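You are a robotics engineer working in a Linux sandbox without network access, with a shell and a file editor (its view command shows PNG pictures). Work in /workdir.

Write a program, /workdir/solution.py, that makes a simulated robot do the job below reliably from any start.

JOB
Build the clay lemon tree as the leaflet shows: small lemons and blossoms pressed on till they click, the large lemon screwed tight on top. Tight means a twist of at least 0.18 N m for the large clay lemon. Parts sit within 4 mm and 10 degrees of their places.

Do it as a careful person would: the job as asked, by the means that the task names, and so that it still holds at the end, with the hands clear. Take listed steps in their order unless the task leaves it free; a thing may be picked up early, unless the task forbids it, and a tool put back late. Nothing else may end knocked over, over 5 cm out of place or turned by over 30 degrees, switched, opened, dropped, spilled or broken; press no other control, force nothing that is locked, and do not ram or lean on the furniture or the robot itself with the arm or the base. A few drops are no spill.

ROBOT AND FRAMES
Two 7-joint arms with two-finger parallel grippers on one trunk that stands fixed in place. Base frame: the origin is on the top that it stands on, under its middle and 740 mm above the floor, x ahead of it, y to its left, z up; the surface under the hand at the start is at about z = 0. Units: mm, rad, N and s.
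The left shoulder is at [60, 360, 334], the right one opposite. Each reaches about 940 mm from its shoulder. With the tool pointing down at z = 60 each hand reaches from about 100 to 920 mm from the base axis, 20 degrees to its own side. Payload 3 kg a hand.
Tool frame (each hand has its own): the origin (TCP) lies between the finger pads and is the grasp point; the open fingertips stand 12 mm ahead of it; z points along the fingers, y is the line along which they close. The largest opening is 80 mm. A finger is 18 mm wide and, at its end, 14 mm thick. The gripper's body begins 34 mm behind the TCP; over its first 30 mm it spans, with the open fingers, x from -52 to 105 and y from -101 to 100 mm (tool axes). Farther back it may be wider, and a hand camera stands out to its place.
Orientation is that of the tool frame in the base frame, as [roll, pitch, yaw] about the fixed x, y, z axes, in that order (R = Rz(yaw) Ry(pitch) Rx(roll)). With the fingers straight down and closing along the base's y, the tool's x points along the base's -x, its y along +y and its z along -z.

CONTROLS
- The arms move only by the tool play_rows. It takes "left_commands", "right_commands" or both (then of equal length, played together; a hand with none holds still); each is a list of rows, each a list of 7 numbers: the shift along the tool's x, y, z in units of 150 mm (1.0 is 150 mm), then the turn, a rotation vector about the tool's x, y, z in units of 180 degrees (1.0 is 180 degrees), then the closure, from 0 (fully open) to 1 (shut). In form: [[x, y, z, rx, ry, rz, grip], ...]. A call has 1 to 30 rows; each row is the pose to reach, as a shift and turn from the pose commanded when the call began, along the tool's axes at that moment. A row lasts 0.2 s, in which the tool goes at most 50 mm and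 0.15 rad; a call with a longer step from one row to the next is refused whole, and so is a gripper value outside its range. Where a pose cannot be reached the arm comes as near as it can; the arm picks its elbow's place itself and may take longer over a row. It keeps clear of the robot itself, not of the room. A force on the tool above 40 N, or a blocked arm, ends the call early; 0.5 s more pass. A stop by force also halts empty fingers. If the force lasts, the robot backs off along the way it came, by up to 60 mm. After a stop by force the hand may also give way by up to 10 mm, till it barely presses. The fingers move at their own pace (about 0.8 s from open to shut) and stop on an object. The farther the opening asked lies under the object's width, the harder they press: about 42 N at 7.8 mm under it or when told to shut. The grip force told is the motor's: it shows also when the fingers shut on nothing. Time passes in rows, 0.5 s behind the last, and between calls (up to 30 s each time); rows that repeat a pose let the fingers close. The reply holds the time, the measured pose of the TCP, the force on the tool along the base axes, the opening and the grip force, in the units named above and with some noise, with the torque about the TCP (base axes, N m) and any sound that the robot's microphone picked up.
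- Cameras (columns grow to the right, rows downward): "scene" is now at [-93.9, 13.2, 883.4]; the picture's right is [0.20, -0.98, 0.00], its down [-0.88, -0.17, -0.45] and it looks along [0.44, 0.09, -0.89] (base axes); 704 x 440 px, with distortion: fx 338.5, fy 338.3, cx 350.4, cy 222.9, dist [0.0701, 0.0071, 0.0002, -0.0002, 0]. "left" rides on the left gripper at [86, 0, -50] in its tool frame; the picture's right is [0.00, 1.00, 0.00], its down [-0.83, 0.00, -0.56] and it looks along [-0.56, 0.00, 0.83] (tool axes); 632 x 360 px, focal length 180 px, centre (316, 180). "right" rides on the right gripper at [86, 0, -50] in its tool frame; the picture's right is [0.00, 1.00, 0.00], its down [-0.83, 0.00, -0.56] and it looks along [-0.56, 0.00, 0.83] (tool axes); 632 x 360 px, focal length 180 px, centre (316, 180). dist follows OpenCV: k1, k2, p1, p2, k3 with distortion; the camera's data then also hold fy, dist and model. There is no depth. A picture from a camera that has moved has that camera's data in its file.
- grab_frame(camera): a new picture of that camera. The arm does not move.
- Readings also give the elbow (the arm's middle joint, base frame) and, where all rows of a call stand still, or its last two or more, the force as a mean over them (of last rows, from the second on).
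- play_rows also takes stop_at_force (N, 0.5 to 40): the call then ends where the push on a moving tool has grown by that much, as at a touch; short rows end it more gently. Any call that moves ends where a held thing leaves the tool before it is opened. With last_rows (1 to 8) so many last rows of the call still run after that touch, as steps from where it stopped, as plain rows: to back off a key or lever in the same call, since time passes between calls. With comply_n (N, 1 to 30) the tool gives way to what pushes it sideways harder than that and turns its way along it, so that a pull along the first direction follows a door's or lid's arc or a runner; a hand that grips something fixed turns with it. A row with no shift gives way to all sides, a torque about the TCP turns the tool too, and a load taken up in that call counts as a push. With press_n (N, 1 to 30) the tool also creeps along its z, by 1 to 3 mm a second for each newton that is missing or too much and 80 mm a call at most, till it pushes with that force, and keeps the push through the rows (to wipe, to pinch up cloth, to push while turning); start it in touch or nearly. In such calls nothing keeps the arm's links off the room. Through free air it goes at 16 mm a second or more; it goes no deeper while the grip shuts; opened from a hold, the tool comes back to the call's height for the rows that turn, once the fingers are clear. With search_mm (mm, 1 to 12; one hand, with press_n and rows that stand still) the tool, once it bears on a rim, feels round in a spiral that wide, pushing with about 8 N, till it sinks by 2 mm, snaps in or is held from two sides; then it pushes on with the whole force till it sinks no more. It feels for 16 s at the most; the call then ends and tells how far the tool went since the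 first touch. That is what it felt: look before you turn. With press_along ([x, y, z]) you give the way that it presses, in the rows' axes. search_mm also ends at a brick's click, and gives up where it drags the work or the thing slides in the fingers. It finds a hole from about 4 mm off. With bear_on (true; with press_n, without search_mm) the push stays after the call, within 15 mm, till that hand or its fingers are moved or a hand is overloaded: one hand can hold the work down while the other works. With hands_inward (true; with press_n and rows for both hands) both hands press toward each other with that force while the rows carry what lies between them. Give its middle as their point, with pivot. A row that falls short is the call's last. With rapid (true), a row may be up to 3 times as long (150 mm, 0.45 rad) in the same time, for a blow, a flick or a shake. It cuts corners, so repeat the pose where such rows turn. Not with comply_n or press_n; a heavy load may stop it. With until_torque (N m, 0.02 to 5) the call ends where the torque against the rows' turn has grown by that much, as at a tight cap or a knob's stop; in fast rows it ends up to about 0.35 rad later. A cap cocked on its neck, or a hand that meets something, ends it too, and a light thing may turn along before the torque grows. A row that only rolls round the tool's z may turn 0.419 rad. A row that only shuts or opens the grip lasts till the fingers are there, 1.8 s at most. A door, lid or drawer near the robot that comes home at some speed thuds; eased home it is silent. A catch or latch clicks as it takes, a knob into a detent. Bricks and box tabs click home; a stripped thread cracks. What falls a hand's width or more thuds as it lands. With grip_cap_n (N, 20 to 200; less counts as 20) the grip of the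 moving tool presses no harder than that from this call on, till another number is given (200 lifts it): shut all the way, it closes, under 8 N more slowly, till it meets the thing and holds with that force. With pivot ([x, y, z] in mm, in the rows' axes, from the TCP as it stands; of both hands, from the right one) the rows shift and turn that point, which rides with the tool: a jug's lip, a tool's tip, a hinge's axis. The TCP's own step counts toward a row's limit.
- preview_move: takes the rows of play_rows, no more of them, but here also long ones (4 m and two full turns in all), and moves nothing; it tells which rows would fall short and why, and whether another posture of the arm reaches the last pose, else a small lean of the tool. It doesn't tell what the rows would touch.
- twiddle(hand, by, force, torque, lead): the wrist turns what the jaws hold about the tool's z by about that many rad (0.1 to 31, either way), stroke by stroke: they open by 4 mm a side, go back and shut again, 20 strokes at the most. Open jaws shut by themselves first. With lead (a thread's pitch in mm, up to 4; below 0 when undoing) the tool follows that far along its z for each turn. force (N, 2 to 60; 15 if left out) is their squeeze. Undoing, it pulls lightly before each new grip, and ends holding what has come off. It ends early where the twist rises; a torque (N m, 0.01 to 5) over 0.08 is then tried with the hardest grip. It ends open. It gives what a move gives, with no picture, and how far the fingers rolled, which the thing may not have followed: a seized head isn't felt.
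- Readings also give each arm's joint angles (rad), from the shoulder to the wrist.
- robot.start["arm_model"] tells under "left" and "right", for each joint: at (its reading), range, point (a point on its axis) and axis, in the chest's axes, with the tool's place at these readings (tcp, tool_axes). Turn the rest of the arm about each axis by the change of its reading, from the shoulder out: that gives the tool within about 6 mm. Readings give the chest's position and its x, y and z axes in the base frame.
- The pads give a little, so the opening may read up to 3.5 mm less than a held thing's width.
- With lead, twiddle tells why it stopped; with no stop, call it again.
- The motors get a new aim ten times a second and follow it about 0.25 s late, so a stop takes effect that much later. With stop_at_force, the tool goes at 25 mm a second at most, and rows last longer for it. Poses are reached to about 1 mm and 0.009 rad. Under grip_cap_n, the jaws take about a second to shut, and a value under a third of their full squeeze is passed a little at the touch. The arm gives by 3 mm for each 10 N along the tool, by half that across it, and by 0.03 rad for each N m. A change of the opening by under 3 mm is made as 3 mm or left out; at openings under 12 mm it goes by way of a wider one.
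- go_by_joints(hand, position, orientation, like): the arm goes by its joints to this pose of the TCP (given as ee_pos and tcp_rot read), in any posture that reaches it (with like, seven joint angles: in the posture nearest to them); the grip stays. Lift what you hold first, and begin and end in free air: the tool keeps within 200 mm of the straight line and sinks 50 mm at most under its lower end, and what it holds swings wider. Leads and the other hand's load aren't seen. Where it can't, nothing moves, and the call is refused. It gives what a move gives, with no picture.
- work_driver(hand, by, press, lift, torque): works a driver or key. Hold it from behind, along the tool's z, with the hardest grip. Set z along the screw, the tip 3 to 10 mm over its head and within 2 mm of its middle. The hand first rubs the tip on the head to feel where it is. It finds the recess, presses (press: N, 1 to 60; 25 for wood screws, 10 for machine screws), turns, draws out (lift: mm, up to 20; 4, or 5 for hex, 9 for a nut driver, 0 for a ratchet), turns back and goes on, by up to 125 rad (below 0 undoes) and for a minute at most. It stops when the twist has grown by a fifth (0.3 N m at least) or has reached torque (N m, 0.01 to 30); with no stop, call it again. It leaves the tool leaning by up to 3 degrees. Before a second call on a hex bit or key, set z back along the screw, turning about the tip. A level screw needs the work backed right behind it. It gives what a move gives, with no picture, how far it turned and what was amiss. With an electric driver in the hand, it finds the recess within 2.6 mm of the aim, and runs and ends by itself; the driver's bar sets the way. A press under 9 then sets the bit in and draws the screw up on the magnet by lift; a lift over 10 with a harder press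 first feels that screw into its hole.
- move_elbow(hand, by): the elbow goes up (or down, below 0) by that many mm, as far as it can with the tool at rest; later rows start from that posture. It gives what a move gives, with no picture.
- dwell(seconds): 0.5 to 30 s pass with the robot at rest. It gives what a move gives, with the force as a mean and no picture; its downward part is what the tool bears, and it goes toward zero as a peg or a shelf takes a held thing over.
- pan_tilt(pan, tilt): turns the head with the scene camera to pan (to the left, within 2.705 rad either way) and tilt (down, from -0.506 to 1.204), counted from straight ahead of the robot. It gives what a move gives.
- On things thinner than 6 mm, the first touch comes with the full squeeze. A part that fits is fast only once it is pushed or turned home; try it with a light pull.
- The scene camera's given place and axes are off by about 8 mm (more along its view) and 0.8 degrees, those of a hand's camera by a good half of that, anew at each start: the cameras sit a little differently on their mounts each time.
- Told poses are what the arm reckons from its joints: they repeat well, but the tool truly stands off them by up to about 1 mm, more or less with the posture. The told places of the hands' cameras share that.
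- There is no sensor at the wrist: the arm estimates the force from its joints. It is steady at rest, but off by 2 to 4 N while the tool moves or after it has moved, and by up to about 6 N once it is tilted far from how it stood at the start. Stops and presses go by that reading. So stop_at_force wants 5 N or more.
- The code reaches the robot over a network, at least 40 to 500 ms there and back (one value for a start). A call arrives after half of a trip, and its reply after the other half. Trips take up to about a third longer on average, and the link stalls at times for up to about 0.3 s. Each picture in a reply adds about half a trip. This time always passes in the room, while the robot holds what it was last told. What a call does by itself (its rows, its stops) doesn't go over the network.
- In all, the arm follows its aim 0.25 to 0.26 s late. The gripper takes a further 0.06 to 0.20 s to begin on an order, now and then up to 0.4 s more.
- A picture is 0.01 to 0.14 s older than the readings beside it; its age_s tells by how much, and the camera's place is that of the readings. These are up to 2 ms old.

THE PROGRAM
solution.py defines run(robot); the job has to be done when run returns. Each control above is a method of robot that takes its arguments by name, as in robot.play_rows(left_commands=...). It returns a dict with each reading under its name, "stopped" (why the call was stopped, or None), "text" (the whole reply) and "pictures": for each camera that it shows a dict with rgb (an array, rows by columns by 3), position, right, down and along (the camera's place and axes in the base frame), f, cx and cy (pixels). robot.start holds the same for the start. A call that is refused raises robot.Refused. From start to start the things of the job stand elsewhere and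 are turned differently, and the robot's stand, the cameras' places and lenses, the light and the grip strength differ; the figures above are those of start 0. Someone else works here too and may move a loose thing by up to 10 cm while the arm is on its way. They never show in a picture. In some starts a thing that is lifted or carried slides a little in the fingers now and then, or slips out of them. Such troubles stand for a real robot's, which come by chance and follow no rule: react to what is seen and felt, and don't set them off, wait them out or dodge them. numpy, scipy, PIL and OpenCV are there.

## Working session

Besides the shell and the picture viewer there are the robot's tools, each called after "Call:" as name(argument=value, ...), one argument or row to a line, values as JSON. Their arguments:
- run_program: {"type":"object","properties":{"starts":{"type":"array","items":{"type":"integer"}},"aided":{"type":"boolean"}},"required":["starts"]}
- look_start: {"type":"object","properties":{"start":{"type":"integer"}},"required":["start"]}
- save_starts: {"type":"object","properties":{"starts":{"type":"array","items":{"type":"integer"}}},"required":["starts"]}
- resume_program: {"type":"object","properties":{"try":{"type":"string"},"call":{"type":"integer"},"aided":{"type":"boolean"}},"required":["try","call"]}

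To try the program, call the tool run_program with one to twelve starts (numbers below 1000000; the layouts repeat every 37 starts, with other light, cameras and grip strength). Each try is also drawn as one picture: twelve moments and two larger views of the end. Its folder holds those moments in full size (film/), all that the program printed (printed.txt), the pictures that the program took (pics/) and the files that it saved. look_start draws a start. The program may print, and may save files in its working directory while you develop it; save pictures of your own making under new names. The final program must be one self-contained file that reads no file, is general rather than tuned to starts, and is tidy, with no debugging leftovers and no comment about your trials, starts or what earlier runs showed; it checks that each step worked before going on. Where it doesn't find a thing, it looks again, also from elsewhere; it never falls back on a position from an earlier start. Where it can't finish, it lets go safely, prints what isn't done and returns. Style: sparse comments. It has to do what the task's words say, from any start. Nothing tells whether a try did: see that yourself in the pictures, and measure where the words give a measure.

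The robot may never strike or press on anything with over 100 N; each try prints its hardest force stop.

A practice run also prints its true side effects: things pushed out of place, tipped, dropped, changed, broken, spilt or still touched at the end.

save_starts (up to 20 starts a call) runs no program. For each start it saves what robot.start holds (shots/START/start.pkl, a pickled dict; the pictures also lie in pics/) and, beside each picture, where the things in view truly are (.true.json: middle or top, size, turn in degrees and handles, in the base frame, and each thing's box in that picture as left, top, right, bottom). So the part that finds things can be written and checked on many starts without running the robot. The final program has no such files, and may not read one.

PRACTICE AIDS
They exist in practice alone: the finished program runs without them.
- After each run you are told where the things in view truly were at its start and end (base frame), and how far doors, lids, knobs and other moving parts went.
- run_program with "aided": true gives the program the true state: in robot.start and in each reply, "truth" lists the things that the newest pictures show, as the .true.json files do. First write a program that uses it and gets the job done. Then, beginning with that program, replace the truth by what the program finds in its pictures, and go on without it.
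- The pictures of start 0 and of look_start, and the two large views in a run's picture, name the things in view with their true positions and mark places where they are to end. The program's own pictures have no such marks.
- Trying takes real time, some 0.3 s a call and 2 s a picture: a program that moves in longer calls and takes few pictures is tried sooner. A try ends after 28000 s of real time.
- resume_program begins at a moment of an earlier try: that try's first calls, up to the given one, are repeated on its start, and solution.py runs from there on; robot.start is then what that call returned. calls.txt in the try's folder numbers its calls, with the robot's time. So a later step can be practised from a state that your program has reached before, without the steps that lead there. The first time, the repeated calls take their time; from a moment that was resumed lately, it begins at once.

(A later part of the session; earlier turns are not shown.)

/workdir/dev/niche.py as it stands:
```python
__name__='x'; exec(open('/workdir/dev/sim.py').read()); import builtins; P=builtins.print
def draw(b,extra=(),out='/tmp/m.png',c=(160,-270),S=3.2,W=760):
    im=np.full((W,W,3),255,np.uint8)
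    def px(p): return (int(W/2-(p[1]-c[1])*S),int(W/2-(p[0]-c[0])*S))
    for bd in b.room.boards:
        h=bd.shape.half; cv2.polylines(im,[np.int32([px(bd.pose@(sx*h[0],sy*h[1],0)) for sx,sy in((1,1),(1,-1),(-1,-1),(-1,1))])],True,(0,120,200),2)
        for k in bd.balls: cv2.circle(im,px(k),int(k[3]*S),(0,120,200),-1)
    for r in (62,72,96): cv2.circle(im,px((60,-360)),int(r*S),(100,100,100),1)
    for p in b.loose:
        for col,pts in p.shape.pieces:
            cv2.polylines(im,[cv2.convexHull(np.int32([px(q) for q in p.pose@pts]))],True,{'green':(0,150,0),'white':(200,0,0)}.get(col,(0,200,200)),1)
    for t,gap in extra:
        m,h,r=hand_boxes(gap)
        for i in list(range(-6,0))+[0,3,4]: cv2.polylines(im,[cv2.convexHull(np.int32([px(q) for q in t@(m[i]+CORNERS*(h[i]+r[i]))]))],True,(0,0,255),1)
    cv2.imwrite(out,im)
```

```bash
cd /workdir && cat dev/trace.py && cat dev/sim.py && cat dev/why.py && cat dev/mk.sh
```

```text
# ==== dev tracing ====
import pickle,time,re,traceback,os
_L=open('log.txt','w'); _T0=time.time(); _V=[]; _S={'depth':0,'call':0}
def _log(*a): _L.write('%4d '%_S['call']+' '*_S['depth']+' '.join(str(x) for x in a)+'\n'); _L.flush()
def _v(x,n=1): return '('+' '.join(f'{float(k):.{n}f}' for k in np.ravel(x))+')'
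def _d(x):
    if isinstance(x,Part): return f'{x.shape.name}{_v(x.pose.p)} t{np.degrees(x.tilt):.0f} h{np.degrees(np.arctan2(*x.pose.axis[1::-1])):.0f} y{np.degrees(x.pose.yaw):.1f} s{x.score:.2f}'
    if isinstance(x,Shape): return x.name
    if isinstance(x,Arm): return x.name
    if isinstance(x,Option): return 'NOTHING' if x is NOTHING else f'opt[{x.arm and x.arm.name} c{x.cost:.1f} {_v(x.tool.p,0)} z{_v(x.tool.axis,2)} x{_v(x.tool.R[:,0],1)} g{x.gap:.0f}'+(f' lean{np.degrees(np.arctan2((x.tool.R.T@x.part.pose.axis)[0],-(x.tool.R.T@x.part.pose.axis)[2])):.0f}' if x.part else '')+']'
    if isinstance(x,(bool,int,str)): return str(x)
    return ''
def _err(p,R=np.eye(3)):
    c=p.pose@(Z*(10 if p.shape.pegs else p.shape.height/2)); tr=_S.get('truth') or []
    tr=tr['things'] if isinstance(tr,dict) else tr
    m=[t for t in tr if 'centre' in t and norm(c-t['centre'])<20 and t['name'].split()[-1] in p.shape.name]
    if not m: return ''
    t=min(m,key=lambda t:norm(c-t['centre'])); e=R.T@(t['centre']-c); tl=np.degrees(p.tilt); tt=t.get('tilt',0)
    if 'trunk' in p.shape.name: tl,tt=min(tl,180-tl),min(tt,180-tt)
    return f"err{_v(e)} dtilt {tt-tl:.0f}"+(' BAD' if norm(e)>2.5 or abs(tt-tl)>7 else '')
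def _wrap(owner,name,result=False):
    f=getattr(owner,name) if owner else globals()[name]
    def g(*a,**k):
        _log('>',name,*[_d(x) for x in a[1 if owner else 0:] if _d(x)]); _S['depth']+=1; t=time.time()
        try: r=f(*a,**k)
        except Exception as e: _S['depth']-=1; _log('!',name,repr(e)[:300]); raise
        _S['depth']-=1
        if result: _log('<',name,_d(r),f'{time.time()-t:.1f}s')
        return r
    if owner: setattr(owner,name,g)
    else: globals()[name]=g
for _n in 'add pick put_down clear_around_pot press_on slide_on confirm tighten free_hands push_home line_up shove'.split(): _wrap(Builder,_n)
_cfm=Builder.confirm
def _cfm2(self,arm): _S['z']=self.tree[-1].pose.p[2]; return _cfm(self,arm)
Builder.confirm=_cfm2

_ap=Arm.approach
def _ap2(self,o):
    r=_ap(self,o)
    if o.way.any() or not r: _log('approach',_d(o),'' if r else 'FAILED')
    return r
Arm.approach=_ap2
_add=Builder.add
def _add2(self,shape,count):
    ck=dict(call=_S['call'],count=count,corner=self.room.corner,leaflet=self.room.leaflet,arms=[(a.correction.p,a.correction.R,a.balance) for a in self.arms],
        parts=[(k,p.shape.name,p.pose.p,p.pose.R,p.score,(self.tree.index(p.seat[0]),p.seat[1]) if p.seat[0] else None) for k,ps in(('loose',self.loose),('tree',self.tree),('pot',[self.room.pot]),('board',self.room.boards)) for p in ps],t=self.state['t'])
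    if not os.path.exists(f'ck{count}.pkl'): pickle.dump(ck,open(f'ck{count}.pkl','wb'))
    return _add(self,shape,count)
Builder.add=_add2
_c0=Rig.call
_J=open('joints.txt','w')
def _call(self,name,**kw):
    t0=max(self.state['t'],_S.get('t',0)); cpu=time.process_time()-_S.get('cpu',0); q0=self.state.get(kw.get('hand','left')+'_joint angles')
    try:
        r=_c0(self,name,**kw); _S['cpu']=time.process_time()
        if 'like' in kw: _J.write(f"{_S['call']+1} {kw['hand']} {r['t']-t0:.2f} {cpu:.2f} "+' '.join(f'{x:.3f}' for x in [*q0,*kw['like'],*r[kw['hand']+'_joint angles']])+'\n'); _J.flush()
    except NoWay as e: _log('REFUSED',name,str(e)[9:40],*([kw['hand'],_v(self.state[kw['hand']+'_joint angles'],2),_v(kw['like'],2)] if 'like' in kw else [])); raise
    finally: _S['call']+=1
    h=kw.get('hand') or ('left' if 'left_commands' in kw else 'right')
    if 'like' in kw and np.abs(np.array(r[h+'_joint angles'])-kw['like']).max()>0.2: _log('POSTURE',h,_v(kw['like'],2),_v(r[h+'_joint angles'],2))
    extra=[l for l in r['text'].split('\n') if not l.startswith(('left_','right_','chest','head','t:','hardest','stops')) and 'allow a turn' not in l]
    opts={k:v for k,v in kw.items() if 'commands' not in k and k not in('like','orientation','position','hand','press_along')}
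    if extra or opts or os.environ.get('ALL'): _log('.',name,h[0],opts or '',_v(r[h+'_ee_pos']),'F',_v(r[h+'_ft_force'],0),'gap',r[h+'_finger_gap'],*[e.replace('the force on the tool changed by as much as was asked','touch').split('; the commanded')[0] for e in extra])
    if extra and any(w in ' '.join(extra) for w in('thud','crack','left the','blocked','above 40')): _NOTE.append(' '.join(extra)[:100])
    return r
_NOTE=[]
Rig.call=_call
_look=Arm.look
def _look2(self):
    v=_look(self); _S['call']+=1; tr=_S.get('truth') or []
    if self.held and tr: _log('truth held',_err(held_part(self),self.pose.R))
    v.n=len(_V); _V.append(1); os.makedirs('v',exist_ok=True)
    cv2.imwrite(f'v/{v.n:03d}.png',v.rgb[...,::-1])
    pickle.dump(dict(told=(v.told.p,v.told.R),f=v.f,centre=v.centre,fingers=v.fingers,screens=np.float32(v.screens[-1:]),qs=[a.q for a in self.rig.arms],hand=self.name,tool=(self.pose.p,self.pose.R),gap=self.gap,corr=(self.correction.p,self.correction.R),bal=self.balance,
        parts=[(k,p.shape.name,p.pose.p,p.pose.R) for k,ps in(('loose',self.rig.loose),('tree',self.rig.tree),('pot',[self.rig.room.pot]),('board',self.rig.room.boards),('held',[held_part(self)] if self.held else [])) for p in ps],corner=self.rig.room.corner,truth=tr),open(f'v/{v.n:03d}.pkl','wb'))
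    _S['look']=v.n; return v
Arm.look=_look2
_cf=Arm.can_follow
def _cf2(self,t): _S['call']+=1; return _cf(self,t)
Arm.can_follow=_cf2
_fit=fit
def fit(part,views,*a,**k):
    r=_fit(part,views,*a,**k); who=traceback.extract_stack(limit=2)[0].name
    if who in('pick','check_hold','locate_pot') or 'in_place' in [f.name for f in traceback.extract_stack(limit=3)] and (part.pose.p[2]<_S['z']+1 or r.score>.25):
        v=views[-1].pose; _log('fit',who,'v%d'%_S.get('look',-1),_d(r),'d',_v(r.centre-part.centre),'ray %.1f'%((r.centre-part.centre)@unit(r.centre-v.p)),'rot',_v(np.degrees(turn_of(r.pose.R@part.pose.R.T))))
    return r
_ft=Builder.fit_tree
def _ft2(self,v,p,h):
    r=_ft(self,v,p,h); br=[k for k in r[0] if k.shape.pegs][-1:]; _log('fit tree v%d'%_S['look'],_v(p.p),'s%.2f off%.1f'%r[1:],*map(_d,br)); return r
Builder.fit_tree=_ft2
_insp=Rig.inspect
def _insp2(self,p):
    _log('> inspect',_d(p)); _insp(self,p); _log('< inspect v%d'%_S['look'],_d(p),_err(p))
Rig.inspect=_insp2
_sv=Rig.survey
def _sv2(self,*a):
    _log('> survey'); _sv(self,*a); _log('< survey v%d'%_S['look'],_v(self.room.corner),_v(self.room.leaflet,0),_d(self.room.pot),[_v(a.correction.p) for a in self.arms])
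    for p in self.loose+self.room.boards: _log('   ',_d(p))
Rig.survey=_sv2
_run=run
class _R:
    def __init__(s,r): s.r=r
    def __getattr__(s,n): return getattr(s.r,n)
    def grab_frame(s,**k): r=s.r.grab_frame(**k); _S['truth']=r.get('truth'); _S['cpu']=time.process_time(); return r
def run(robot):
    robot=_R(robot)
    try: _run(robot)
    except Exception: _log(traceback.format_exc()); print(traceback.format_exc()[-700:])
    print('real',round(time.time()-_T0),'cpu',round(time.process_time()),'calls',_S['call'],'looks',len(_V),_NOTE[:4])
exec(open('/workdir/dev/lib.py').read())
import importlib.util,io
sp=importlib.util.spec_from_file_location('fake','/workdir/dev/fake.py'); fk=importlib.util.module_from_spec(sp); sp.loader.exec_module(fk)
NM={'small clay lemon':LEMON,'white clay blossom':BLOSSOM,'long trunk piece':LONG_TRUNK,'short trunk piece':SHORT_TRUNK,'large leafy branch':BIG_BRANCH,'small leafy branch':SMALL_BRANCH}
def layout(n):
    f=f'/workdir/dev/lay/{n}.pkl'; room=Room()
    if os.path.exists(f):
        d=pickle.load(open(f,'rb')); room.corner=d['corner']; parts=[]
        for k,name,p,R in d['parts']:
            if k=='pot': room.pot=Part(POT,Pose(p,R),.7)
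            elif k=='board': room.boards.append(Part(BOARDS[len(room.boards)],Pose(p,R),.7))
            elif k=='loose': parts.append(Part(SH[name],Pose(p,R),.7))
        return room,parts
    rnd=np.random.default_rng(n); off=np.array((50,-125,0) if n in(13,19,20,25,26,34) else (-50,0,0) if n==28 else (0,0,0),float)
    room.corner=np.array([-102,650,0.])+off; room.boards=[Part(BOARDS[0],Pose(off+(328.5,303,0))),Part(BOARDS[1],Pose(off+(328.5,-206,0)))]; parts=[]
    for t in truth(n):
        c=np.array(t['centre'],float)
        if 'pot' in t['name']: room.pot=Part(POT,Pose(c*(X+Y),turn(Z*deg(t['yaw']))),.7); continue
        s=NM[t['name']]
        if any(norm(p.pose@(Z*p.shape.height/2)-c)<8 for p in parts): continue
        R=turn(Z*deg(t['yaw']+90*(not s.pegs)*0))if s.pegs else turn(Z*deg(t['yaw']-90))@turn(Y*deg(t['tilt']))
        parts.append(Part(s,Pose(c-R[:,2]*(10 if s.pegs else s.height/2),R),.7))
    for s,k in KIT.items():
        while sum(p.shape is s for p in parts)<k:
            spot=off+(rnd.uniform(150,450),rnd.uniform(-380,-60) if s is not BIG_LEMON else rnd.uniform(100,420),0); spot[2]=room.floor(spot)
            p=Part(s,rest_pose(s,spot,88 if s in(LEMON,BIG_LEMON) else 0,rnd.uniform(0,6.3)),.7)
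            if ball_gaps(p.balls[None,:,:3],p.balls[:,3],np.vstack([room.edges()]+[o.balls for o in parts]))[0]>2 and room.distance(p.centre[None]+Z*10)[0]>20: parts.append(p)
    return room,parts
def fit(part,*a,**k): return replace(part,score=.7)
Builder.check_tree=lambda *a:None
def settle(p,*a): return p
def end_vote(*a): return 1
def identify(shape,spot,views,others=(),guesses=(),share=0): return Part(shape,guesses[0],.7)
class V: pose=None
def look(s): v=V(); v.pose=s.pose@s.mount; return v
Arm.look=look
OUT=[]
_pick=Builder.pick
def pick(s,part,o):
    s.robot.width=o.width; l=o.tool.R.T@o.part.pose.axis
    OUT.append(f"{''.join(w[0] for w in part.shape.name.split()[:2])}{np.degrees(part.tilt):.0f}{o.arm.name[0].upper()}{np.degrees(np.arctan2(l[0],-l[2])):.0f}c{o.cost:.0f}"); return _pick(s,part,o)
Builder.pick=pick
_pd=Builder.put_down
def pd(s,a):
    _pd(s,a); p=s.loose[-1]; OUT[-1]='['+OUT[-1]+f'>{np.degrees(p.tilt):.0f}]'
    if p.shape is BLOSSOM and 2>p.tilt>.5: p.pose=rest_pose(BLOSSOM,p.centre*(X+Y)+Z*s.room.floor(p.centre),68,np.arctan2(*p.pose.axis[1::-1]))
    return p
Builder.put_down=pd
_sg=Arm.set_gap
def sg(s,g,**k): r=_sg(s,g,**k); s.rig.state[s.name+'_finger_gap']=s.rig.robot.st[s.name+'_finger_gap']=g or s.rig.robot.width; return r
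Arm.set_gap=sg
class F(fk.Fake):
    def play_rows(s,**k):
        g={h:s.st[h+'_finger_gap'] for h in s.ch}; r=fk.Fake.play_rows(s,**k)
        for h in g: r[h+'_finger_gap']=s.st[h+'_finger_gap']=g[h]
        r['text']='snap' if 'press_n' in k else ''; return r
    def twiddle(s,**k): return dict(s.st,stopped='x',text='torque asked for')
def make(n):
    b=Builder(F(n,globals())); b.room,b.loose=layout(n); m={12:158,27:98,29:-10}.get(n,55)+b.room.corner[1]-650; b.room.leaflet=(m-224,m+224); b.survey=b.measure=lambda *a:None
    def overview():
        for a in b.arms: a.line(Pose((400,a.side*max(200,abs(a.pose.p[1])),max(420,a.pose.p[2])),DOWN))
        for a in b.arms: a.park()
    b.overview=overview; return b
def print(*a): OUT.append('!'+' '.join(map(str,a)).replace('Trying again: ',''))
if __name__=='__main__':
  for n in map(int,sys.argv[1:]):
    OUT.clear(); t=time.time(); b=make(n)
    try: b.build(); ok='ok'
    except Trouble as e: ok='FAILED'
    show=[o for o in OUT if o[0] in'[!' or int(o.split('c')[-1])>=9 or os.environ.get('ALL')]
    sys.stdout.write(f'{n} {ok} {time.time()-t:.0f}s {b.robot.calls}c '+' '.join(dict.fromkeys(show))[:700]+'\n'); sys.stdout.flush()
# why.py RUN ck x y : grasp table for the loose part nearest x,y
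import sys; A=sys.argv[1:]
exec(open('/workdir/dev/niche.py').read())
run=sorted(glob.glob('/workdir/runs/'+A[0]+'*'))[0]; b=make(int(run.split('start')[1])%37); b.overview(); load_ck(b,f'{run}/ck{A[1]}.pkl')
p=min(b.loose,key=lambda p:norm(p.centre[:2]-np.float64(A[2:4]))); shape=p.shape
P(p.shape.name,p.centre.round(),p.pose.axis.round(2),'near',[(o.shape.name,(o.centre-p.centre).round()[:2].tolist()) for o in b.loose if o is not p and norm(o.centre-p.centre)<90])
if len(A)>4: p.pose=Pose(np.float64(A[2:5]),swing(p.pose.axis,Z)@p.pose.R)
if os.environ.get('ALONE'): b.loose=[o for o in b.loose if o is p or norm(o.centre-p.centre)>130]
obs=np.vstack([b.obstacles(p),p.balls-(0,0,0,4)])
for cost,lean,spin,skew in sorted(shifting_turns(p),key=lambda t:t[1:]):
    g=grasps(p,lean,spin,skew)
    if not g: continue
    G=np.array([[b.room.hand_gaps(c.tool.p[None],c.tool.R[None],c.gap,balls(Z*2e3,0))[0]]+[box_gaps(c.tool.p[None],c.tool.R[None],c.gap,o)[0] for o in(np.vstack([k.column for k in b.arms])-(0,0,0,2),b.obstacles(p),p.balls-(0,0,0,4))] for c in g]); gp=G[G.min(1).argmax()]
    if gp.min()<float(os.environ.get('M',0)): continue
    P('  ',np.degrees([lean,spin,skew]).round(),'room/robot/obst/self',np.minimum(gp,99).round().astype(int),[round(float(best_option(a,g,obs).cost),1) for a in b.arms],g[G.min(1).argmax()].tool.axis.round(2))
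cd /workdir; cat src/*.py dev/trace.py $1 > solution.py; python3 -m pyflakes solution.py 2>/dev/null | head; cd /tmp; python3 -c "exec(compile(open('/workdir/solution.py').read(),'solution.py','exec'))"
```

```bash
cd /workdir && sed -n '268,345p' runs/041_start102/log.txt | cut -c1-220; echo ....; sed -n '625,700p' runs/041_start102/log.txt | cut -c1-220; cat dev/niche.py | head -30
```

```text
 357  REFUSED go_by_joints it found no way there; nothing  left (0.77 0.67 0.42 1.65 0.21 1.06 0.17) (0.64 0.81 0.72 1.94 -0.47 0.30 -0.55)
 359  REFUSED go_by_joints it found no way there; nothing  left (0.71 0.73 0.57 1.80 -0.13 0.68 -0.18) (0.64 0.81 0.72 1.94 -0.47 0.30 -0.55)
 361  REFUSED go_by_joints it found no way there; nothing  left (0.67 0.77 0.64 1.87 -0.29 0.49 -0.37) (0.64 0.81 0.72 1.94 -0.47 0.30 -0.55)
 363  REFUSED go_by_joints it found no way there; nothing  left (0.42 0.74 0.94 1.95 -0.53 0.58 -0.35) (0.41 1.03 0.97 1.88 -0.99 0.47 -0.23)
 365  REFUSED go_by_joints it found no way there; nothing  left (0.43 0.87 0.94 1.92 -0.73 0.52 -0.30) (0.41 1.03 0.97 1.88 -0.99 0.47 -0.23)
 367  REFUSED go_by_joints it found no way there; nothing  left (0.44 0.93 0.93 1.90 -0.83 0.48 -0.28) (0.41 1.03 0.97 1.88 -0.99 0.47 -0.23)
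 370  REFUSED go_by_joints it found no way there; nothing  left (0.64 0.56 0.73 2.02 -0.09 0.39 -0.79) (0.77 0.73 0.59 1.96 -0.15 0.26 -0.77)
 372  REFUSED go_by_joints it found no way there; nothing  left (0.70 0.65 0.66 1.99 -0.14 0.33 -0.77) (0.77 0.73 0.59 1.96 -0.15 0.26 -0.77)
 373  REFUSED go_by_joints it found no way there; nothing  left (0.70 0.65 0.66 1.99 -0.14 0.33 -0.77) (0.74 0.69 0.63 1.97 -0.15 0.30 -0.77)
 374  approach opt[left c4.5 (184 -301 96) z(-0.21 -0.37 -0.91) x(0.5 0.8 -0.4) g80] FAILED
 378  < inspect v58 blossom(167.9 -325.8 9.0) t0 h19 y52.8 s0.43 err(0.1 -0.2 0.5) dtilt -0
 378  > inspect blossom(167.9 -325.8 9.0) t0 h19 y52.8 s0.43
 386  < inspect v60 blossom(168.0 -325.9 9.0) t0 h29 y52.9 s0.44 err(0.0 -0.1 0.5) dtilt -0
 388  REFUSED go_by_joints it found no way there; nothing  left (0.23 0.59 1.11 1.84 0.24 1.01 0.03) (0.63 1.03 0.73 1.64 0.65 0.78 1.02)
 390  REFUSED go_by_joints it found no way there; nothing  left (0.43 0.81 0.93 1.74 0.44 0.89 0.53) (0.63 1.03 0.73 1.64 0.65 0.78 1.02)
 392  REFUSED go_by_joints it found no way there; nothing  left (0.52 0.93 0.83 1.69 0.53 0.84 0.78) (0.63 1.03 0.73 1.64 0.65 0.78 1.02)
 394  REFUSED go_by_joints it found no way there; nothing  left (0.61 0.88 0.74 1.68 0.68 0.87 0.91) (0.72 0.97 0.62 1.63 0.78 0.83 0.96)
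 396  REFUSED go_by_joints it found no way there; nothing  left (0.67 0.93 0.67 1.65 0.73 0.85 0.94) (0.72 0.97 0.62 1.63 0.78 0.83 0.96)
 397  REFUSED go_by_joints it found no way there; nothing  left (0.67 0.93 0.67 1.65 0.73 0.85 0.94) (0.69 0.95 0.64 1.64 0.76 0.84 0.95)
 398  REFUSED go_by_joints it found no way there; nothing  left (0.67 0.93 0.67 1.65 0.73 0.85 0.94) (0.69 0.99 0.65 1.63 0.75 0.82 0.97)
 399  REFUSED go_by_joints it found no way there; nothing  left (0.67 0.93 0.67 1.65 0.73 0.85 0.94) (0.68 0.96 0.66 1.64 0.74 0.84 0.96)
 401  REFUSED go_by_joints it found no way there; nothing  left (0.67 0.94 0.67 1.64 0.73 0.85 0.95) (0.68 0.96 0.66 1.64 0.74 0.84 0.96)
 402  approach opt[left c17.0 (173 -324 31) z(-0.78 -0.38 -0.50) x(-0.4 -0.2 0.9) g44 lean60] FAILED
 403  REFUSED go_by_joints it found no way there; nothing  left (0.61 0.77 0.70 1.57 0.64 1.21 1.06) (0.84 1.19 0.56 1.13 0.42 1.39 0.99)
 405  REFUSED go_by_joints it found no way there; nothing  left (0.72 0.99 0.64 1.35 0.52 1.30 1.03) (0.84 1.19 0.56 1.13 0.42 1.39 0.99)
 407  REFUSED go_by_joints it found no way there; nothing  left (0.77 1.10 0.61 1.23 0.46 1.35 1.01) (0.84 1.19 0.56 1.13 0.42 1.39 0.99)
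 409  REFUSED go_by_joints it found no way there; nothing  left (0.65 0.81 0.68 1.40 0.54 1.44 1.09) (1.18 1.12 -0.02 1.09 0.93 1.57 0.82)
 411  REFUSED go_by_joints it found no way there; nothing  left (0.92 0.96 0.32 1.24 0.74 1.50 0.95) (1.18 1.12 -0.02 1.09 0.93 1.57 0.82)
 413  REFUSED go_by_joints it found no way there; nothing  left (1.03 1.05 0.18 1.16 0.81 1.53 0.90) (1.18 1.12 -0.02 1.09 0.93 1.57 0.82)
 414  REFUSED go_by_joints it found no way there; nothing  left (1.03 1.05 0.18 1.16 0.81 1.53 0.90) (1.07 1.12 0.17 1.10 0.77 1.50 0.87)
 416  REFUSED go_by_joints it found no way there; nothing  left (1.04 1.09 0.18 1.13 0.79 1.51 0.89) (1.07 1.12 0.17 1.10 0.77 1.50 0.87)
 418  REFUSED go_by_joints it found no way there; nothing  left (1.05 1.11 0.18 1.11 0.78 1.51 0.88) (1.07 1.12 0.17 1.10 0.77 1.50 0.87)
 419  approach opt[left c18.7 (175 -326 33) z(-0.87 0.02 -0.50) x(-0.5 0.0 0.9) g44 lean60] FAILED
 421  REFUSED go_by_joints it found no way there; nothing  left (1.16 0.61 0.05 1.80 1.34 1.02 0.86) (1.20 0.80 0.03 1.69 1.40 1.00 0.77)
 423  REFUSED go_by_joints it found no way there; nothing  left (1.16 0.70 0.07 1.75 1.35 0.99 0.82) (1.20 0.80 0.03 1.69 1.40 1.00 0.77)
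 424  REFUSED go_by_joints it found no way there; nothing  left (1.16 0.70 0.07 1.75 1.35 0.99 0.82) (1.18 0.75 0.05 1.72 1.38 1.00 0.79)
 426  REFUSED go_by_joints it found no way there; nothing  left (0.86 0.45 0.04 1.67 1.46 1.17 0.93) (1.20 0.80 0.03 1.69 1.40 1.00 0.77)
 428  REFUSED go_by_joints it found no way there; nothing  left (1.05 0.62 0.01 1.68 1.45 1.09 0.84) (1.20 0.80 0.03 1.69 1.40 1.00 0.77)
 430  REFUSED go_by_joints it found no way there; nothing  left (1.10 0.71 0.04 1.69 1.42 1.03 0.81) (1.20 0.80 0.03 1.69 1.40 1.00 0.77)
 432  REFUSED go_by_joints it found no way there; nothing  left (0.56 0.66 0.67 1.97 0.75 0.87 1.22) (0.31 1.34 1.10 1.80 -0.03 0.45 1.48)
 434  REFUSED go_by_joints it found no way there; nothing  left (0.45 0.99 0.86 1.88 0.39 0.67 1.33) (0.31 1.34 1.10 1.80 -0.03 0.45 1.48)
 436  REFUSED go_by_joints it found no way there; nothing  left (0.37 1.18 0.99 1.84 0.15 0.56 1.42) (0.31 1.34 1.10 1.80 -0.03 0.45 1.48)
 437  approach opt[left c21.7 (174 -322 33) z(-0.71 -0.50 -0.50) x(-0.4 -0.3 0.9) g44 lean60] FAILED
 440  REFUSED go_by_joints it found no way there; nothing  left (0.16 0.90 1.37 1.76 -0.31 1.07 -1.33) (0.46 1.24 1.06 1.59 -0.51 0.84 -1.38)
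 442  REFUSED go_by_joints it found no way there; nothing  left (0.33 1.05 1.20 1.67 -0.38 0.95 -1.38) (0.46 1.24 1.06 1.59 -0.51 0.84 -1.38)
 444  REFUSED go_by_joints it found no way there; nothing  left (0.40 1.12 1.11 1.64 -0.41 0.89 -1.40) (0.46 1.24 1.06 1.59 -0.51 0.84 -1.38)
 445  REFUSED go_by_joints it found no way there; nothing  left (0.40 1.12 1.11 1.64 -0.41 0.89 -1.40) (0.57 1.08 0.89 1.61 -0.22 0.78 -1.54)
 447  REFUSED go_by_joints it found no way there; nothing  left (0.49 1.10 1.00 1.62 -0.31 0.83 -1.47) (0.57 1.08 0.89 1.61 -0.22 0.78 -1.54)
 449  REFUSED go_by_joints it found no way there; nothing  left (0.53 1.09 0.94 1.62 -0.26 0.80 -1.51) (0.57 1.08 0.89 1.61 -0.22 0.78 -1.54)
 450  REFUSED go_by_joints it found no way there; nothing  left (0.53 1.09 0.94 1.62 -0.26 0.80 -1.51) (0.55 1.11 0.92 1.61 -0.27 0.78 -1.51)
 452  REFUSED go_by_joints it found no way there; nothing  left (0.54 1.10 0.94 1.62 -0.27 0.79 -1.51) (0.55 1.11 0.92 1.61 -0.27 0.78 -1.51)
 454  REFUSED go_by_joints it found no way there; nothing  left (0.54 1.11 0.93 1.61 -0.27 0.78 -1.51) (0.55 1.11 0.92 1.61 -0.27 0.78 -1.51)
 455  approach opt[left c21.4 (173 -324 35) z(-0.55 -0.17 -0.82) x(0.8 0.2 -0.6) g44 lean-35] FAILED
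 460  REFUSED go_by_joints it found no way there; nothing  right (0.25 -0.27 -0.04 2.37 -0.02 1.55 -0.21) (0.51 0.15 -0.11 2.88 -0.04 1.16 -0.02)
 462  REFUSED go_by_joints it found no way there; nothing  right (0.29 -0.06 0.02 2.62 -0.03 1.36 -0.12) (0.51 0.15 -0.11 2.88 -0.04 1.16 -0.02)
 464  REFUSED go_by_joints it found no way there; nothing  right (0.30 0.05 0.04 2.76 -0.04 1.25 -0.07) (0.51 0.15 -0.11 2.88 -0.04 1.16 -0.02)
 467  REFUSED go_by_joints it found no way there; nothing  right (0.56 -0.16 -0.16 2.79 -0.03 1.49 -0.03) (0.85 0.17 -0.42 2.88 0.02 1.15 -0.08)
 469  REFUSED go_by_joints it found no way there; nothing  right (0.56 0.01 -0.15 2.84 -0.01 1.32 -0.06) (0.85 0.17 -0.42 2.88 0.02 1.15 -0.08)
 471  REFUSED go_by_joints it found no way there; nothing  right (0.72 0.09 -0.30 2.86 0.01 1.24 -0.07) (0.85 0.17 -0.42 2.88 0.02 1.15 -0.08)
 472  REFUSED go_by_joints it found no way there; nothing  right (0.72 0.09 -0.30 2.86 0.01 1.24 -0.07) (0.72 0.16 -0.30 2.88 -0.00 1.15 -0.05)
 474  REFUSED go_by_joints it found no way there; nothing  right (0.71 0.12 -0.30 2.87 0.00 1.20 -0.07) (0.72 0.16 -0.30 2.88 -0.00 1.15 -0.05)
 476  REFUSED go_by_joints it found no way there; nothing  right (0.71 0.14 -0.30 2.88 0.00 1.18 -0.06) (0.72 0.16 -0.30 2.88 -0.00 1.15 -0.05)
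 477  approach opt[right c21.9 (173 -324 31) z(-0.78 -0.38 -0.50) x(-0.4 -0.2 0.9) g44 lean60] FAILED
 479  REFUSED go_by_joints it found no way there; nothing  right (2.32 0.76 -2.16 2.64 0.36 2.10 -0.35) (1.41 0.41 -1.10 2.86 0.50 1.28 -0.32)
 481  REFUSED go_by_joints it found no way there; nothing  right (1.87 0.58 -1.63 2.75 0.43 1.69 -0.33) (1.41 0.41 -1.10 2.86 0.50 1.28 -0.32)
 483  REFUSED go_by_joints it found no way there; nothing  right (1.63 0.50 -1.36 2.80 0.47 1.49 -0.33) (1.41 0.41 -1.10 2.86 0.50 1.28 -0.32)
 486  REFUSED go_by_joints it found no way there; nothing  right (0.99 -0.00 -1.15 2.83 0.67 1.41 0.21) (0.77 0.18 -0.59 2.88 0.24 1.18 -0.08)
 488  REFUSED go_by_joints it found no way there; nothing  right (0.85 0.08 -0.85 2.86 0.45 1.29 0.07) (0.77 0.18 -0.59 2.88 0.24 1.18 -0.08)
 490  REFUSED go_by_joints it found no way there; nothing  right (0.81 0.13 -0.73 2.87 0.34 1.23 -0.01) (0.77 0.18 -0.59 2.88 0.24 1.18 -0.08)
 493  REFUSED go_by_joints it found no way there; nothing  right (0.45 -0.17 -0.33 2.89 0.09 1.46 0.11) (0.44 0.15 -0.30 2.88 0.18 1.17 -0.03)
 495  REFUSED go_by_joints it found no way there; nothing  right (0.46 -0.01 -0.33 2.88 0.13 1.31 0.05) (0.44 0.15 -0.30 2.88 0.18 1.17 -0.03)
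 497  REFUSED go_by_joints it found no way there; nothing  right (0.46 0.07 -0.33 2.88 0.16 1.24 0.01) (0.44 0.15 -0.30 2.88 0.18 1.17 -0.03)
 498  approach opt[right c24.1 (175 -326 33) z(-0.87 0.02 -0.50) x(-0.5 0.0 0.9) g44 lean60] FAILED
 504  approach opt[left c26.4 (175 -325 33) z(-0.81 -0.11 -0.57) x(-0.6 -0.1 0.8) g44 lean55] 
 504  > pick blossom(168.0 -325.9 9.0) t0 h29 y52.9 s0.44 opt[left c26.4 (175 -325 33) z(-0.81 -0.11 -0.57) x(-0.6 -0.1 0.8) g44 lean55]
 506   fit pick v61 blossom(168.1 -326.1 9.0) t0 h-52 y52.9 s0.30 d (0.2 -0.2 0.0) ray -0.0 rot (0.0 0.0 0.0)
 507   . play_rows l {'stop_at_force': 8} (174.9 -324.5 33.7) F (1 2 -2) gap 43.6
 508   . play_rows l {'grip_cap_n': 25} (174.9 -325.7 33.7) F (1 2 -3) gap 27.7
....
 942   fit tree v126 (235.8 27.2 -0.8) s0.57 off1.8 small branch(237.6 27.3 150.2) t1 h-73 y-112.4 s0.00
 942   fit tree v126 (236.2 26.9 -0.8) s0.60 off1.5 small branch(237.6 27.3 150.2) t1 h-73 y-112.4 s0.00
 942   fit in_place v126 short trunk piece(236.6 27.0 167.7) t1 h77 y38.4 s0.55 d (0.8 -0.0 0.5) ray -0.3 rot (-1.4 0.3 -0.0)
 942   fit in_place v126 short trunk piece(235.6 29.3 173.7) t2 h95 y38.6 s0.51 d (-0.3 2.5 -1.5) ray 0.3 rot (-2.4 -0.2 0.2)
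 942 > add large lemon 18
 942  > inspect large lemon(-25.3 196.8 24.9) t96 h-53 y98.2 s0.83
 943  approach opt[left c3.6 (-70 175 63) z(0.82 -0.00 -0.57) x(0.6 -0.0 0.8) g80] FAILED
 943  approach opt[left c5.2 (-88 175 109) z(0.82 -0.00 -0.57) x(0.6 -0.0 0.8) g80] FAILED
 945  POSTURE left (1.54 -1.02 -0.33 2.07 -0.02 0.58 0.08) (1.04 -0.91 -0.16 2.03 0.67 0.71 -0.37)
 945  approach opt[left c6.9 (-112 175 175) z(0.82 -0.00 -0.57) x(0.6 -0.0 0.8) g80] FAILED
 959  approach opt[left c11.8 (-34 160 89) z(0.37 0.21 -0.91) x(-0.8 -0.5 -0.4) g80] FAILED
 959  approach opt[left c12.5 (-141 175 151) z(0.42 0.00 -0.91) x(-0.9 0.0 -0.4) g80] FAILED
 959  approach opt[left c13.6 (-37 158 88) z(0.37 0.21 -0.91) x(0.8 0.5 0.4) g80] FAILED
 967  approach opt[left c15.5 (-30 162 137) z(0.37 0.21 -0.91) x(0.8 0.5 0.4) g80] FAILED
 967  approach opt[right c16.8 (95 176 175) z(-0.82 0.00 -0.57) x(-0.6 0.0 0.8) g80] FAILED
 967  approach opt[left c17.0 (-20 168 206) z(0.37 0.21 -0.91) x(0.8 0.5 0.4) g80] FAILED
 975  < inspect v130 large lemon(-24.7 197.1 25.3) t98 h-54 y68.6 s0.76 
 975  > inspect large lemon(-24.7 197.1 25.3) t98 h-54 y68.6 s0.76
 981  POSTURE left (1.61 -1.51 -0.45 2.44 0.25 1.97 0.51) (1.18 -1.31 -0.39 2.41 0.38 2.10 0.13)
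 985  approach opt[left c14.8 (-2 163 206) z(-0.21 0.37 -0.91) x(-0.5 0.8 0.4) g80] FAILED
 985  approach opt[right c16.2 (124 174 151) z(-0.42 0.00 -0.91) x(0.9 -0.0 -0.4) g80] FAILED
 987  POSTURE left (1.92 -1.31 -0.51 2.38 1.10 1.87 1.33) (1.56 -1.12 -0.47 2.35 1.26 2.19 1.22)
 992  REFUSED go_by_joints it found no way there; nothing  left (0.39 -0.90 0.50 2.83 1.02 1.84 0.81) (1.00 -1.53 -0.79 2.70 1.20 2.60 0.99)
 995  POSTURE left (1.00 -1.53 -0.79 2.70 1.20 2.60 0.99) (0.76 -1.27 -0.74 2.65 1.17 2.90 0.77)
 999  < inspect v134 large lemon(7.4 152.5 18.7) t85 h125 y-33.0 s0.62 
1003  approach opt[left c13.6 (-18 175 24) z(0.81 0.14 -0.57) x(0.6 -0.1 0.8) g72 lean-38] 
1003  > pick large lemon(7.4 152.5 18.7) t85 h125 y-33.0 s0.62 opt[left c13.6 (-18 175 24) z(0.81 0.14 -0.57) x(0.6 -0.1 0.8) g72 lean-38]
1005   fit pick v135 large lemon(7.0 152.7 18.7) t85 h125 y121.1 s0.61 d (-0.4 0.2 0.1) ray -0.0 rot (0.3 -0.2 0.1)
1005  ! pick Trouble('the large lemon does not lie as it did')
1005 ! add Trouble('the large lemon does not lie as it did')
1005 > free_hands
1006  . play_rows l {'stop_at_force': 15} (-16.3 169.3 98.8) F (2 1 -3) gap 71.6
1007  . play_rows l {'stop_at_force': 15} (-17.1 169.1 124.2) F (0 0 -2) gap 71.6
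1007 > survey
1020 fit locate_pot v136 pot(236.9 26.2 -0.8) t0 h-3 y68.9 s0.52 d (1.0 -1.0 -0.0) ray -0.4 rot (0.0 -0.0 0.6)
1020 < survey v136 (-153.0 651.0 0.0) (-171 277) pot(236.9 26.2 -0.8) t0 h-3 y68.9 s0.77 ['(0.0 0.2 -0.9)', '(-4.9 2.7 -3.9)']
1020     large lemon(-26.2 197.7 23.7) t96 h-54 y87.1 s0.75
1020     board(278.2 -207.4 0.0) t0 h95 y0.0 s0.81
1020 > add large lemon 18
1020  > inspect large lemon(-26.2 197.7 23.7) t96 h-54 y87.1 s0.75
1035  POSTURE left (1.55 -1.53 -0.32 2.16 0.65 1.86 0.77) (0.92 -1.25 -0.43 2.09 0.93 2.30 0.38)
1044  POSTURE left (1.52 -1.44 -0.15 1.30 0.08 1.91 1.88) (0.78 -1.04 -0.84 1.22 0.90 2.24 1.33)
1049  < inspect v140 large lemon(-24.3 196.6 25.8) t98 h-54 y82.6 s0.68 
1049  > inspect large lemon(-24.3 196.6 25.8) t98 h-54 y82.6 s0.68
1063  POSTURE left (1.08 -1.16 0.16 2.01 0.06 1.89 0.68) (1.89 -1.07 0.06 1.99 -0.31 1.97 1.24)
1069  POSTURE left (1.27 -1.53 -0.45 2.36 0.40 2.49 0.75) (0.84 -1.32 -0.40 2.31 0.26 2.64 0.17)
1073  < inspect v144 large lemon(-24.1 196.4 26.3) t99 h-54 y93.7 s0.70 
1074  approach opt[left c15.7 (-8 173 25) z(0.76 0.15 -0.63) x(0.6 -0.0 0.8) g72 lean146] FAILED
1075  approach opt[left c16.4 (-9 173 28) z(0.12 0.28 -0.95) x(-0.6 0.8 0.2) g58 lean-90] FAILED
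1076  approach opt[left c16.4 (-10 168 25) z(0.28 0.33 -0.90) x(0.3 0.8 0.4) g71 lean-95] FAILED
1077  approach opt[left c16.4 (-10 171 26) z(0.53 0.27 -0.81) x(0.6 0.6 0.6) g76 lean-140] FAILED
1077  approach opt[left c17.1 (-7 172 21) z(0.26 0.32 -0.91) x(-0.6 -0.7 -0.4) g75 lean98] FAILED
1080  REFUSED go_by_joints it found no way there; nothing  left (1.55 -0.80 -0.66 2.52 0.05 2.12 -0.76) (2.66 -0.57 -1.36 2.84 -0.67 2.13 -1.62)
1081  REFUSED go_by_joints it found no way there; nothing  left (1.55 -0.80 -0.66 2.52 0.05 2.12 -0.76) (2.11 -0.69 -1.01 2.68 -0.31 2.12 -1.19)
1083  REFUSED go_by_joints it found no way there; nothing  left (1.78 -0.71 -0.79 2.60 -0.12 2.12 -1.02) (2.11 -0.69 -1.01 2.68 -0.31 2.12 -1.19)
1085  REFUSED go_by_joints it found no way there; nothing  left (1.56 -0.71 -0.81 2.84 -0.19 1.84 -0.83) (2.31 -0.72 -1.15 2.84 -0.40 1.90 -1.31)
1086  REFUSED go_by_joints it found no way there; nothing  left (1.56 -0.71 -0.81 2.84 -0.19 1.84 -0.83) (1.94 -0.71 -0.98 2.84 -0.30 1.87 -1.07)
1087  REFUSED go_by_joints it found no way there; nothing  left (1.56 -0.71 -0.81 2.84 -0.19 1.84 -0.83) (1.75 -0.71 -0.90 2.84 -0.24 1.85 -0.95)
1088  approach opt[left c19.3 (-7 173 24) z(-0.33 0.46 -0.83) x(0.5 -0.7 -0.6) g58 lean65] FAILED
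1095  approach opt[left c21.6 (-7 173 26) z(0.57 0.15 -0.81) x(-0.8 0.0 -0.6) g72 lean-131] FAILED
1099  approach opt[left c20.1 (-7 172 24) z(0.29 0.23 -0.93) x(-0.9 -0.3 -0.3) g76 lean-119] FAILED
1099  > inspect large lemon(-24.1 196.4 26.3) t99 h-54 y93.7 s0.70
1106  approach opt[left c20.3 (-80 175 115) z(0.42 0.00 -0.91) x(-0.9 0.0 -0.4) g76] FAILED
1109  < inspect v147 large lemon(-24.3 196.6 26.1) t99 h-54 y93.1 s0.74 
1109  > inspect large lemon(-24.3 196.6 26.1) t99 h-54 y93.1 s0.74
1116  < inspect v149 large lemon(-26.6 195.3 18.6) t85 h-50 y-83.0 s0.82 
1116  approach opt[left c16.5 (-7 173 21) z(0.69 0.32 -0.64) x(0.6 0.3 0.8) g76 lean121] FAILED
1127  approach opt[left c19.8 (-10 172 26) z(0.57 0.14 -0.81) x(-0.7 -0.4 -0.6) g76 lean-133] 
1127  > pick large lemon(-26.6 195.3 18.6) t85 h-50 y-83.0 s0.82 opt[left c19.8 (-10 172 26) z(0.57 0.14 -0.81) x(-0.7 -0.4 -0.6) g76 lean-133]
1129   fit pick v150 large lemon(-25.9 195.2 19.6) t86 h-50 y-41.2 s0.21 d (0.5 -0.3 0.5) ray 0.1 rot (1.1 0.0 -0.4)
1130   . play_rows l {'stop_at_force': 8} (-9.0 171.0 25.7) F (1 1 1) gap 75.6
1131   . play_rows l {'grip_cap_n': 25} (-9.0 171.0 26.0) F (0 1 1) gap 52.6
1132   . play_rows l {'stop_at_force': 25} (-13.3 177.9 75.5) F (2 1 -4) gap 52.6
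1132  > put_down left
1134   REFUSED go_by_joints it found no way there; nothing  left (1.48 -1.10 0.32 2.62 1.19 2.16 0.84) (1.82 -0.76 -1.26 2.34 1.15 2.88 -0.24)
1136   REFUSED go_by_joints it found no way there; nothing  left (1.64 -0.92 -0.47 2.48 1.17 2.52 0.30) (1.82 -0.76 -1.26 2.34 1.15 2.88 -0.24)
__name__='x'; exec(open('/workdir/dev/sim.py').read()); import builtins; P=builtins.print
def draw(b,extra=(),out='/tmp/m.png',c=(160,-270),S=3.2,W=760):
    im=np.full((W,W,3),255,np.uint8)
    def px(p): return (int(W/2-(p[1]-c[1])*S),int(W/2-(p[0]-c[0])*S))
    for bd in b.room.boards:
        h=bd.shape.half; cv2.polylines(im,[np.int32([px(bd.pose@(sx*h[0],sy*h[1],0)) for sx,sy in((1,1),(1,-1),(-1,-1),(-1,1))])],True,(0,120,200),2)
        for k in bd.balls: cv2.circle(im,px(k),int(k[3]*S),(0,120,200),-1)
    for r in (62,72,96): cv2.circle(im,px((60,-360)),int(r*S),(100,100,100),1)
    for p in b.loose:
        for col,pts in p.shape.pieces:
            cv2.polylines(im,[cv2.convexHull(np.int32([px(q) for q in p.pose@pts]))],True,{'green':(0,150,0),'white':(200,0,0)}.get(col,(0,200,200)),1)
    for t,gap in extra:
        m,h,r=hand_boxes(gap)
        for i in list(range(-6,0))+[0,3,4]: cv2.polylines(im,[cv2.convexHull(np.int32([px(q) for q in t@(m[i]+CORNERS*(h[i]+r[i]))]))],True,(0,0,255),1)
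    cv2.imwrite(out,im)
```

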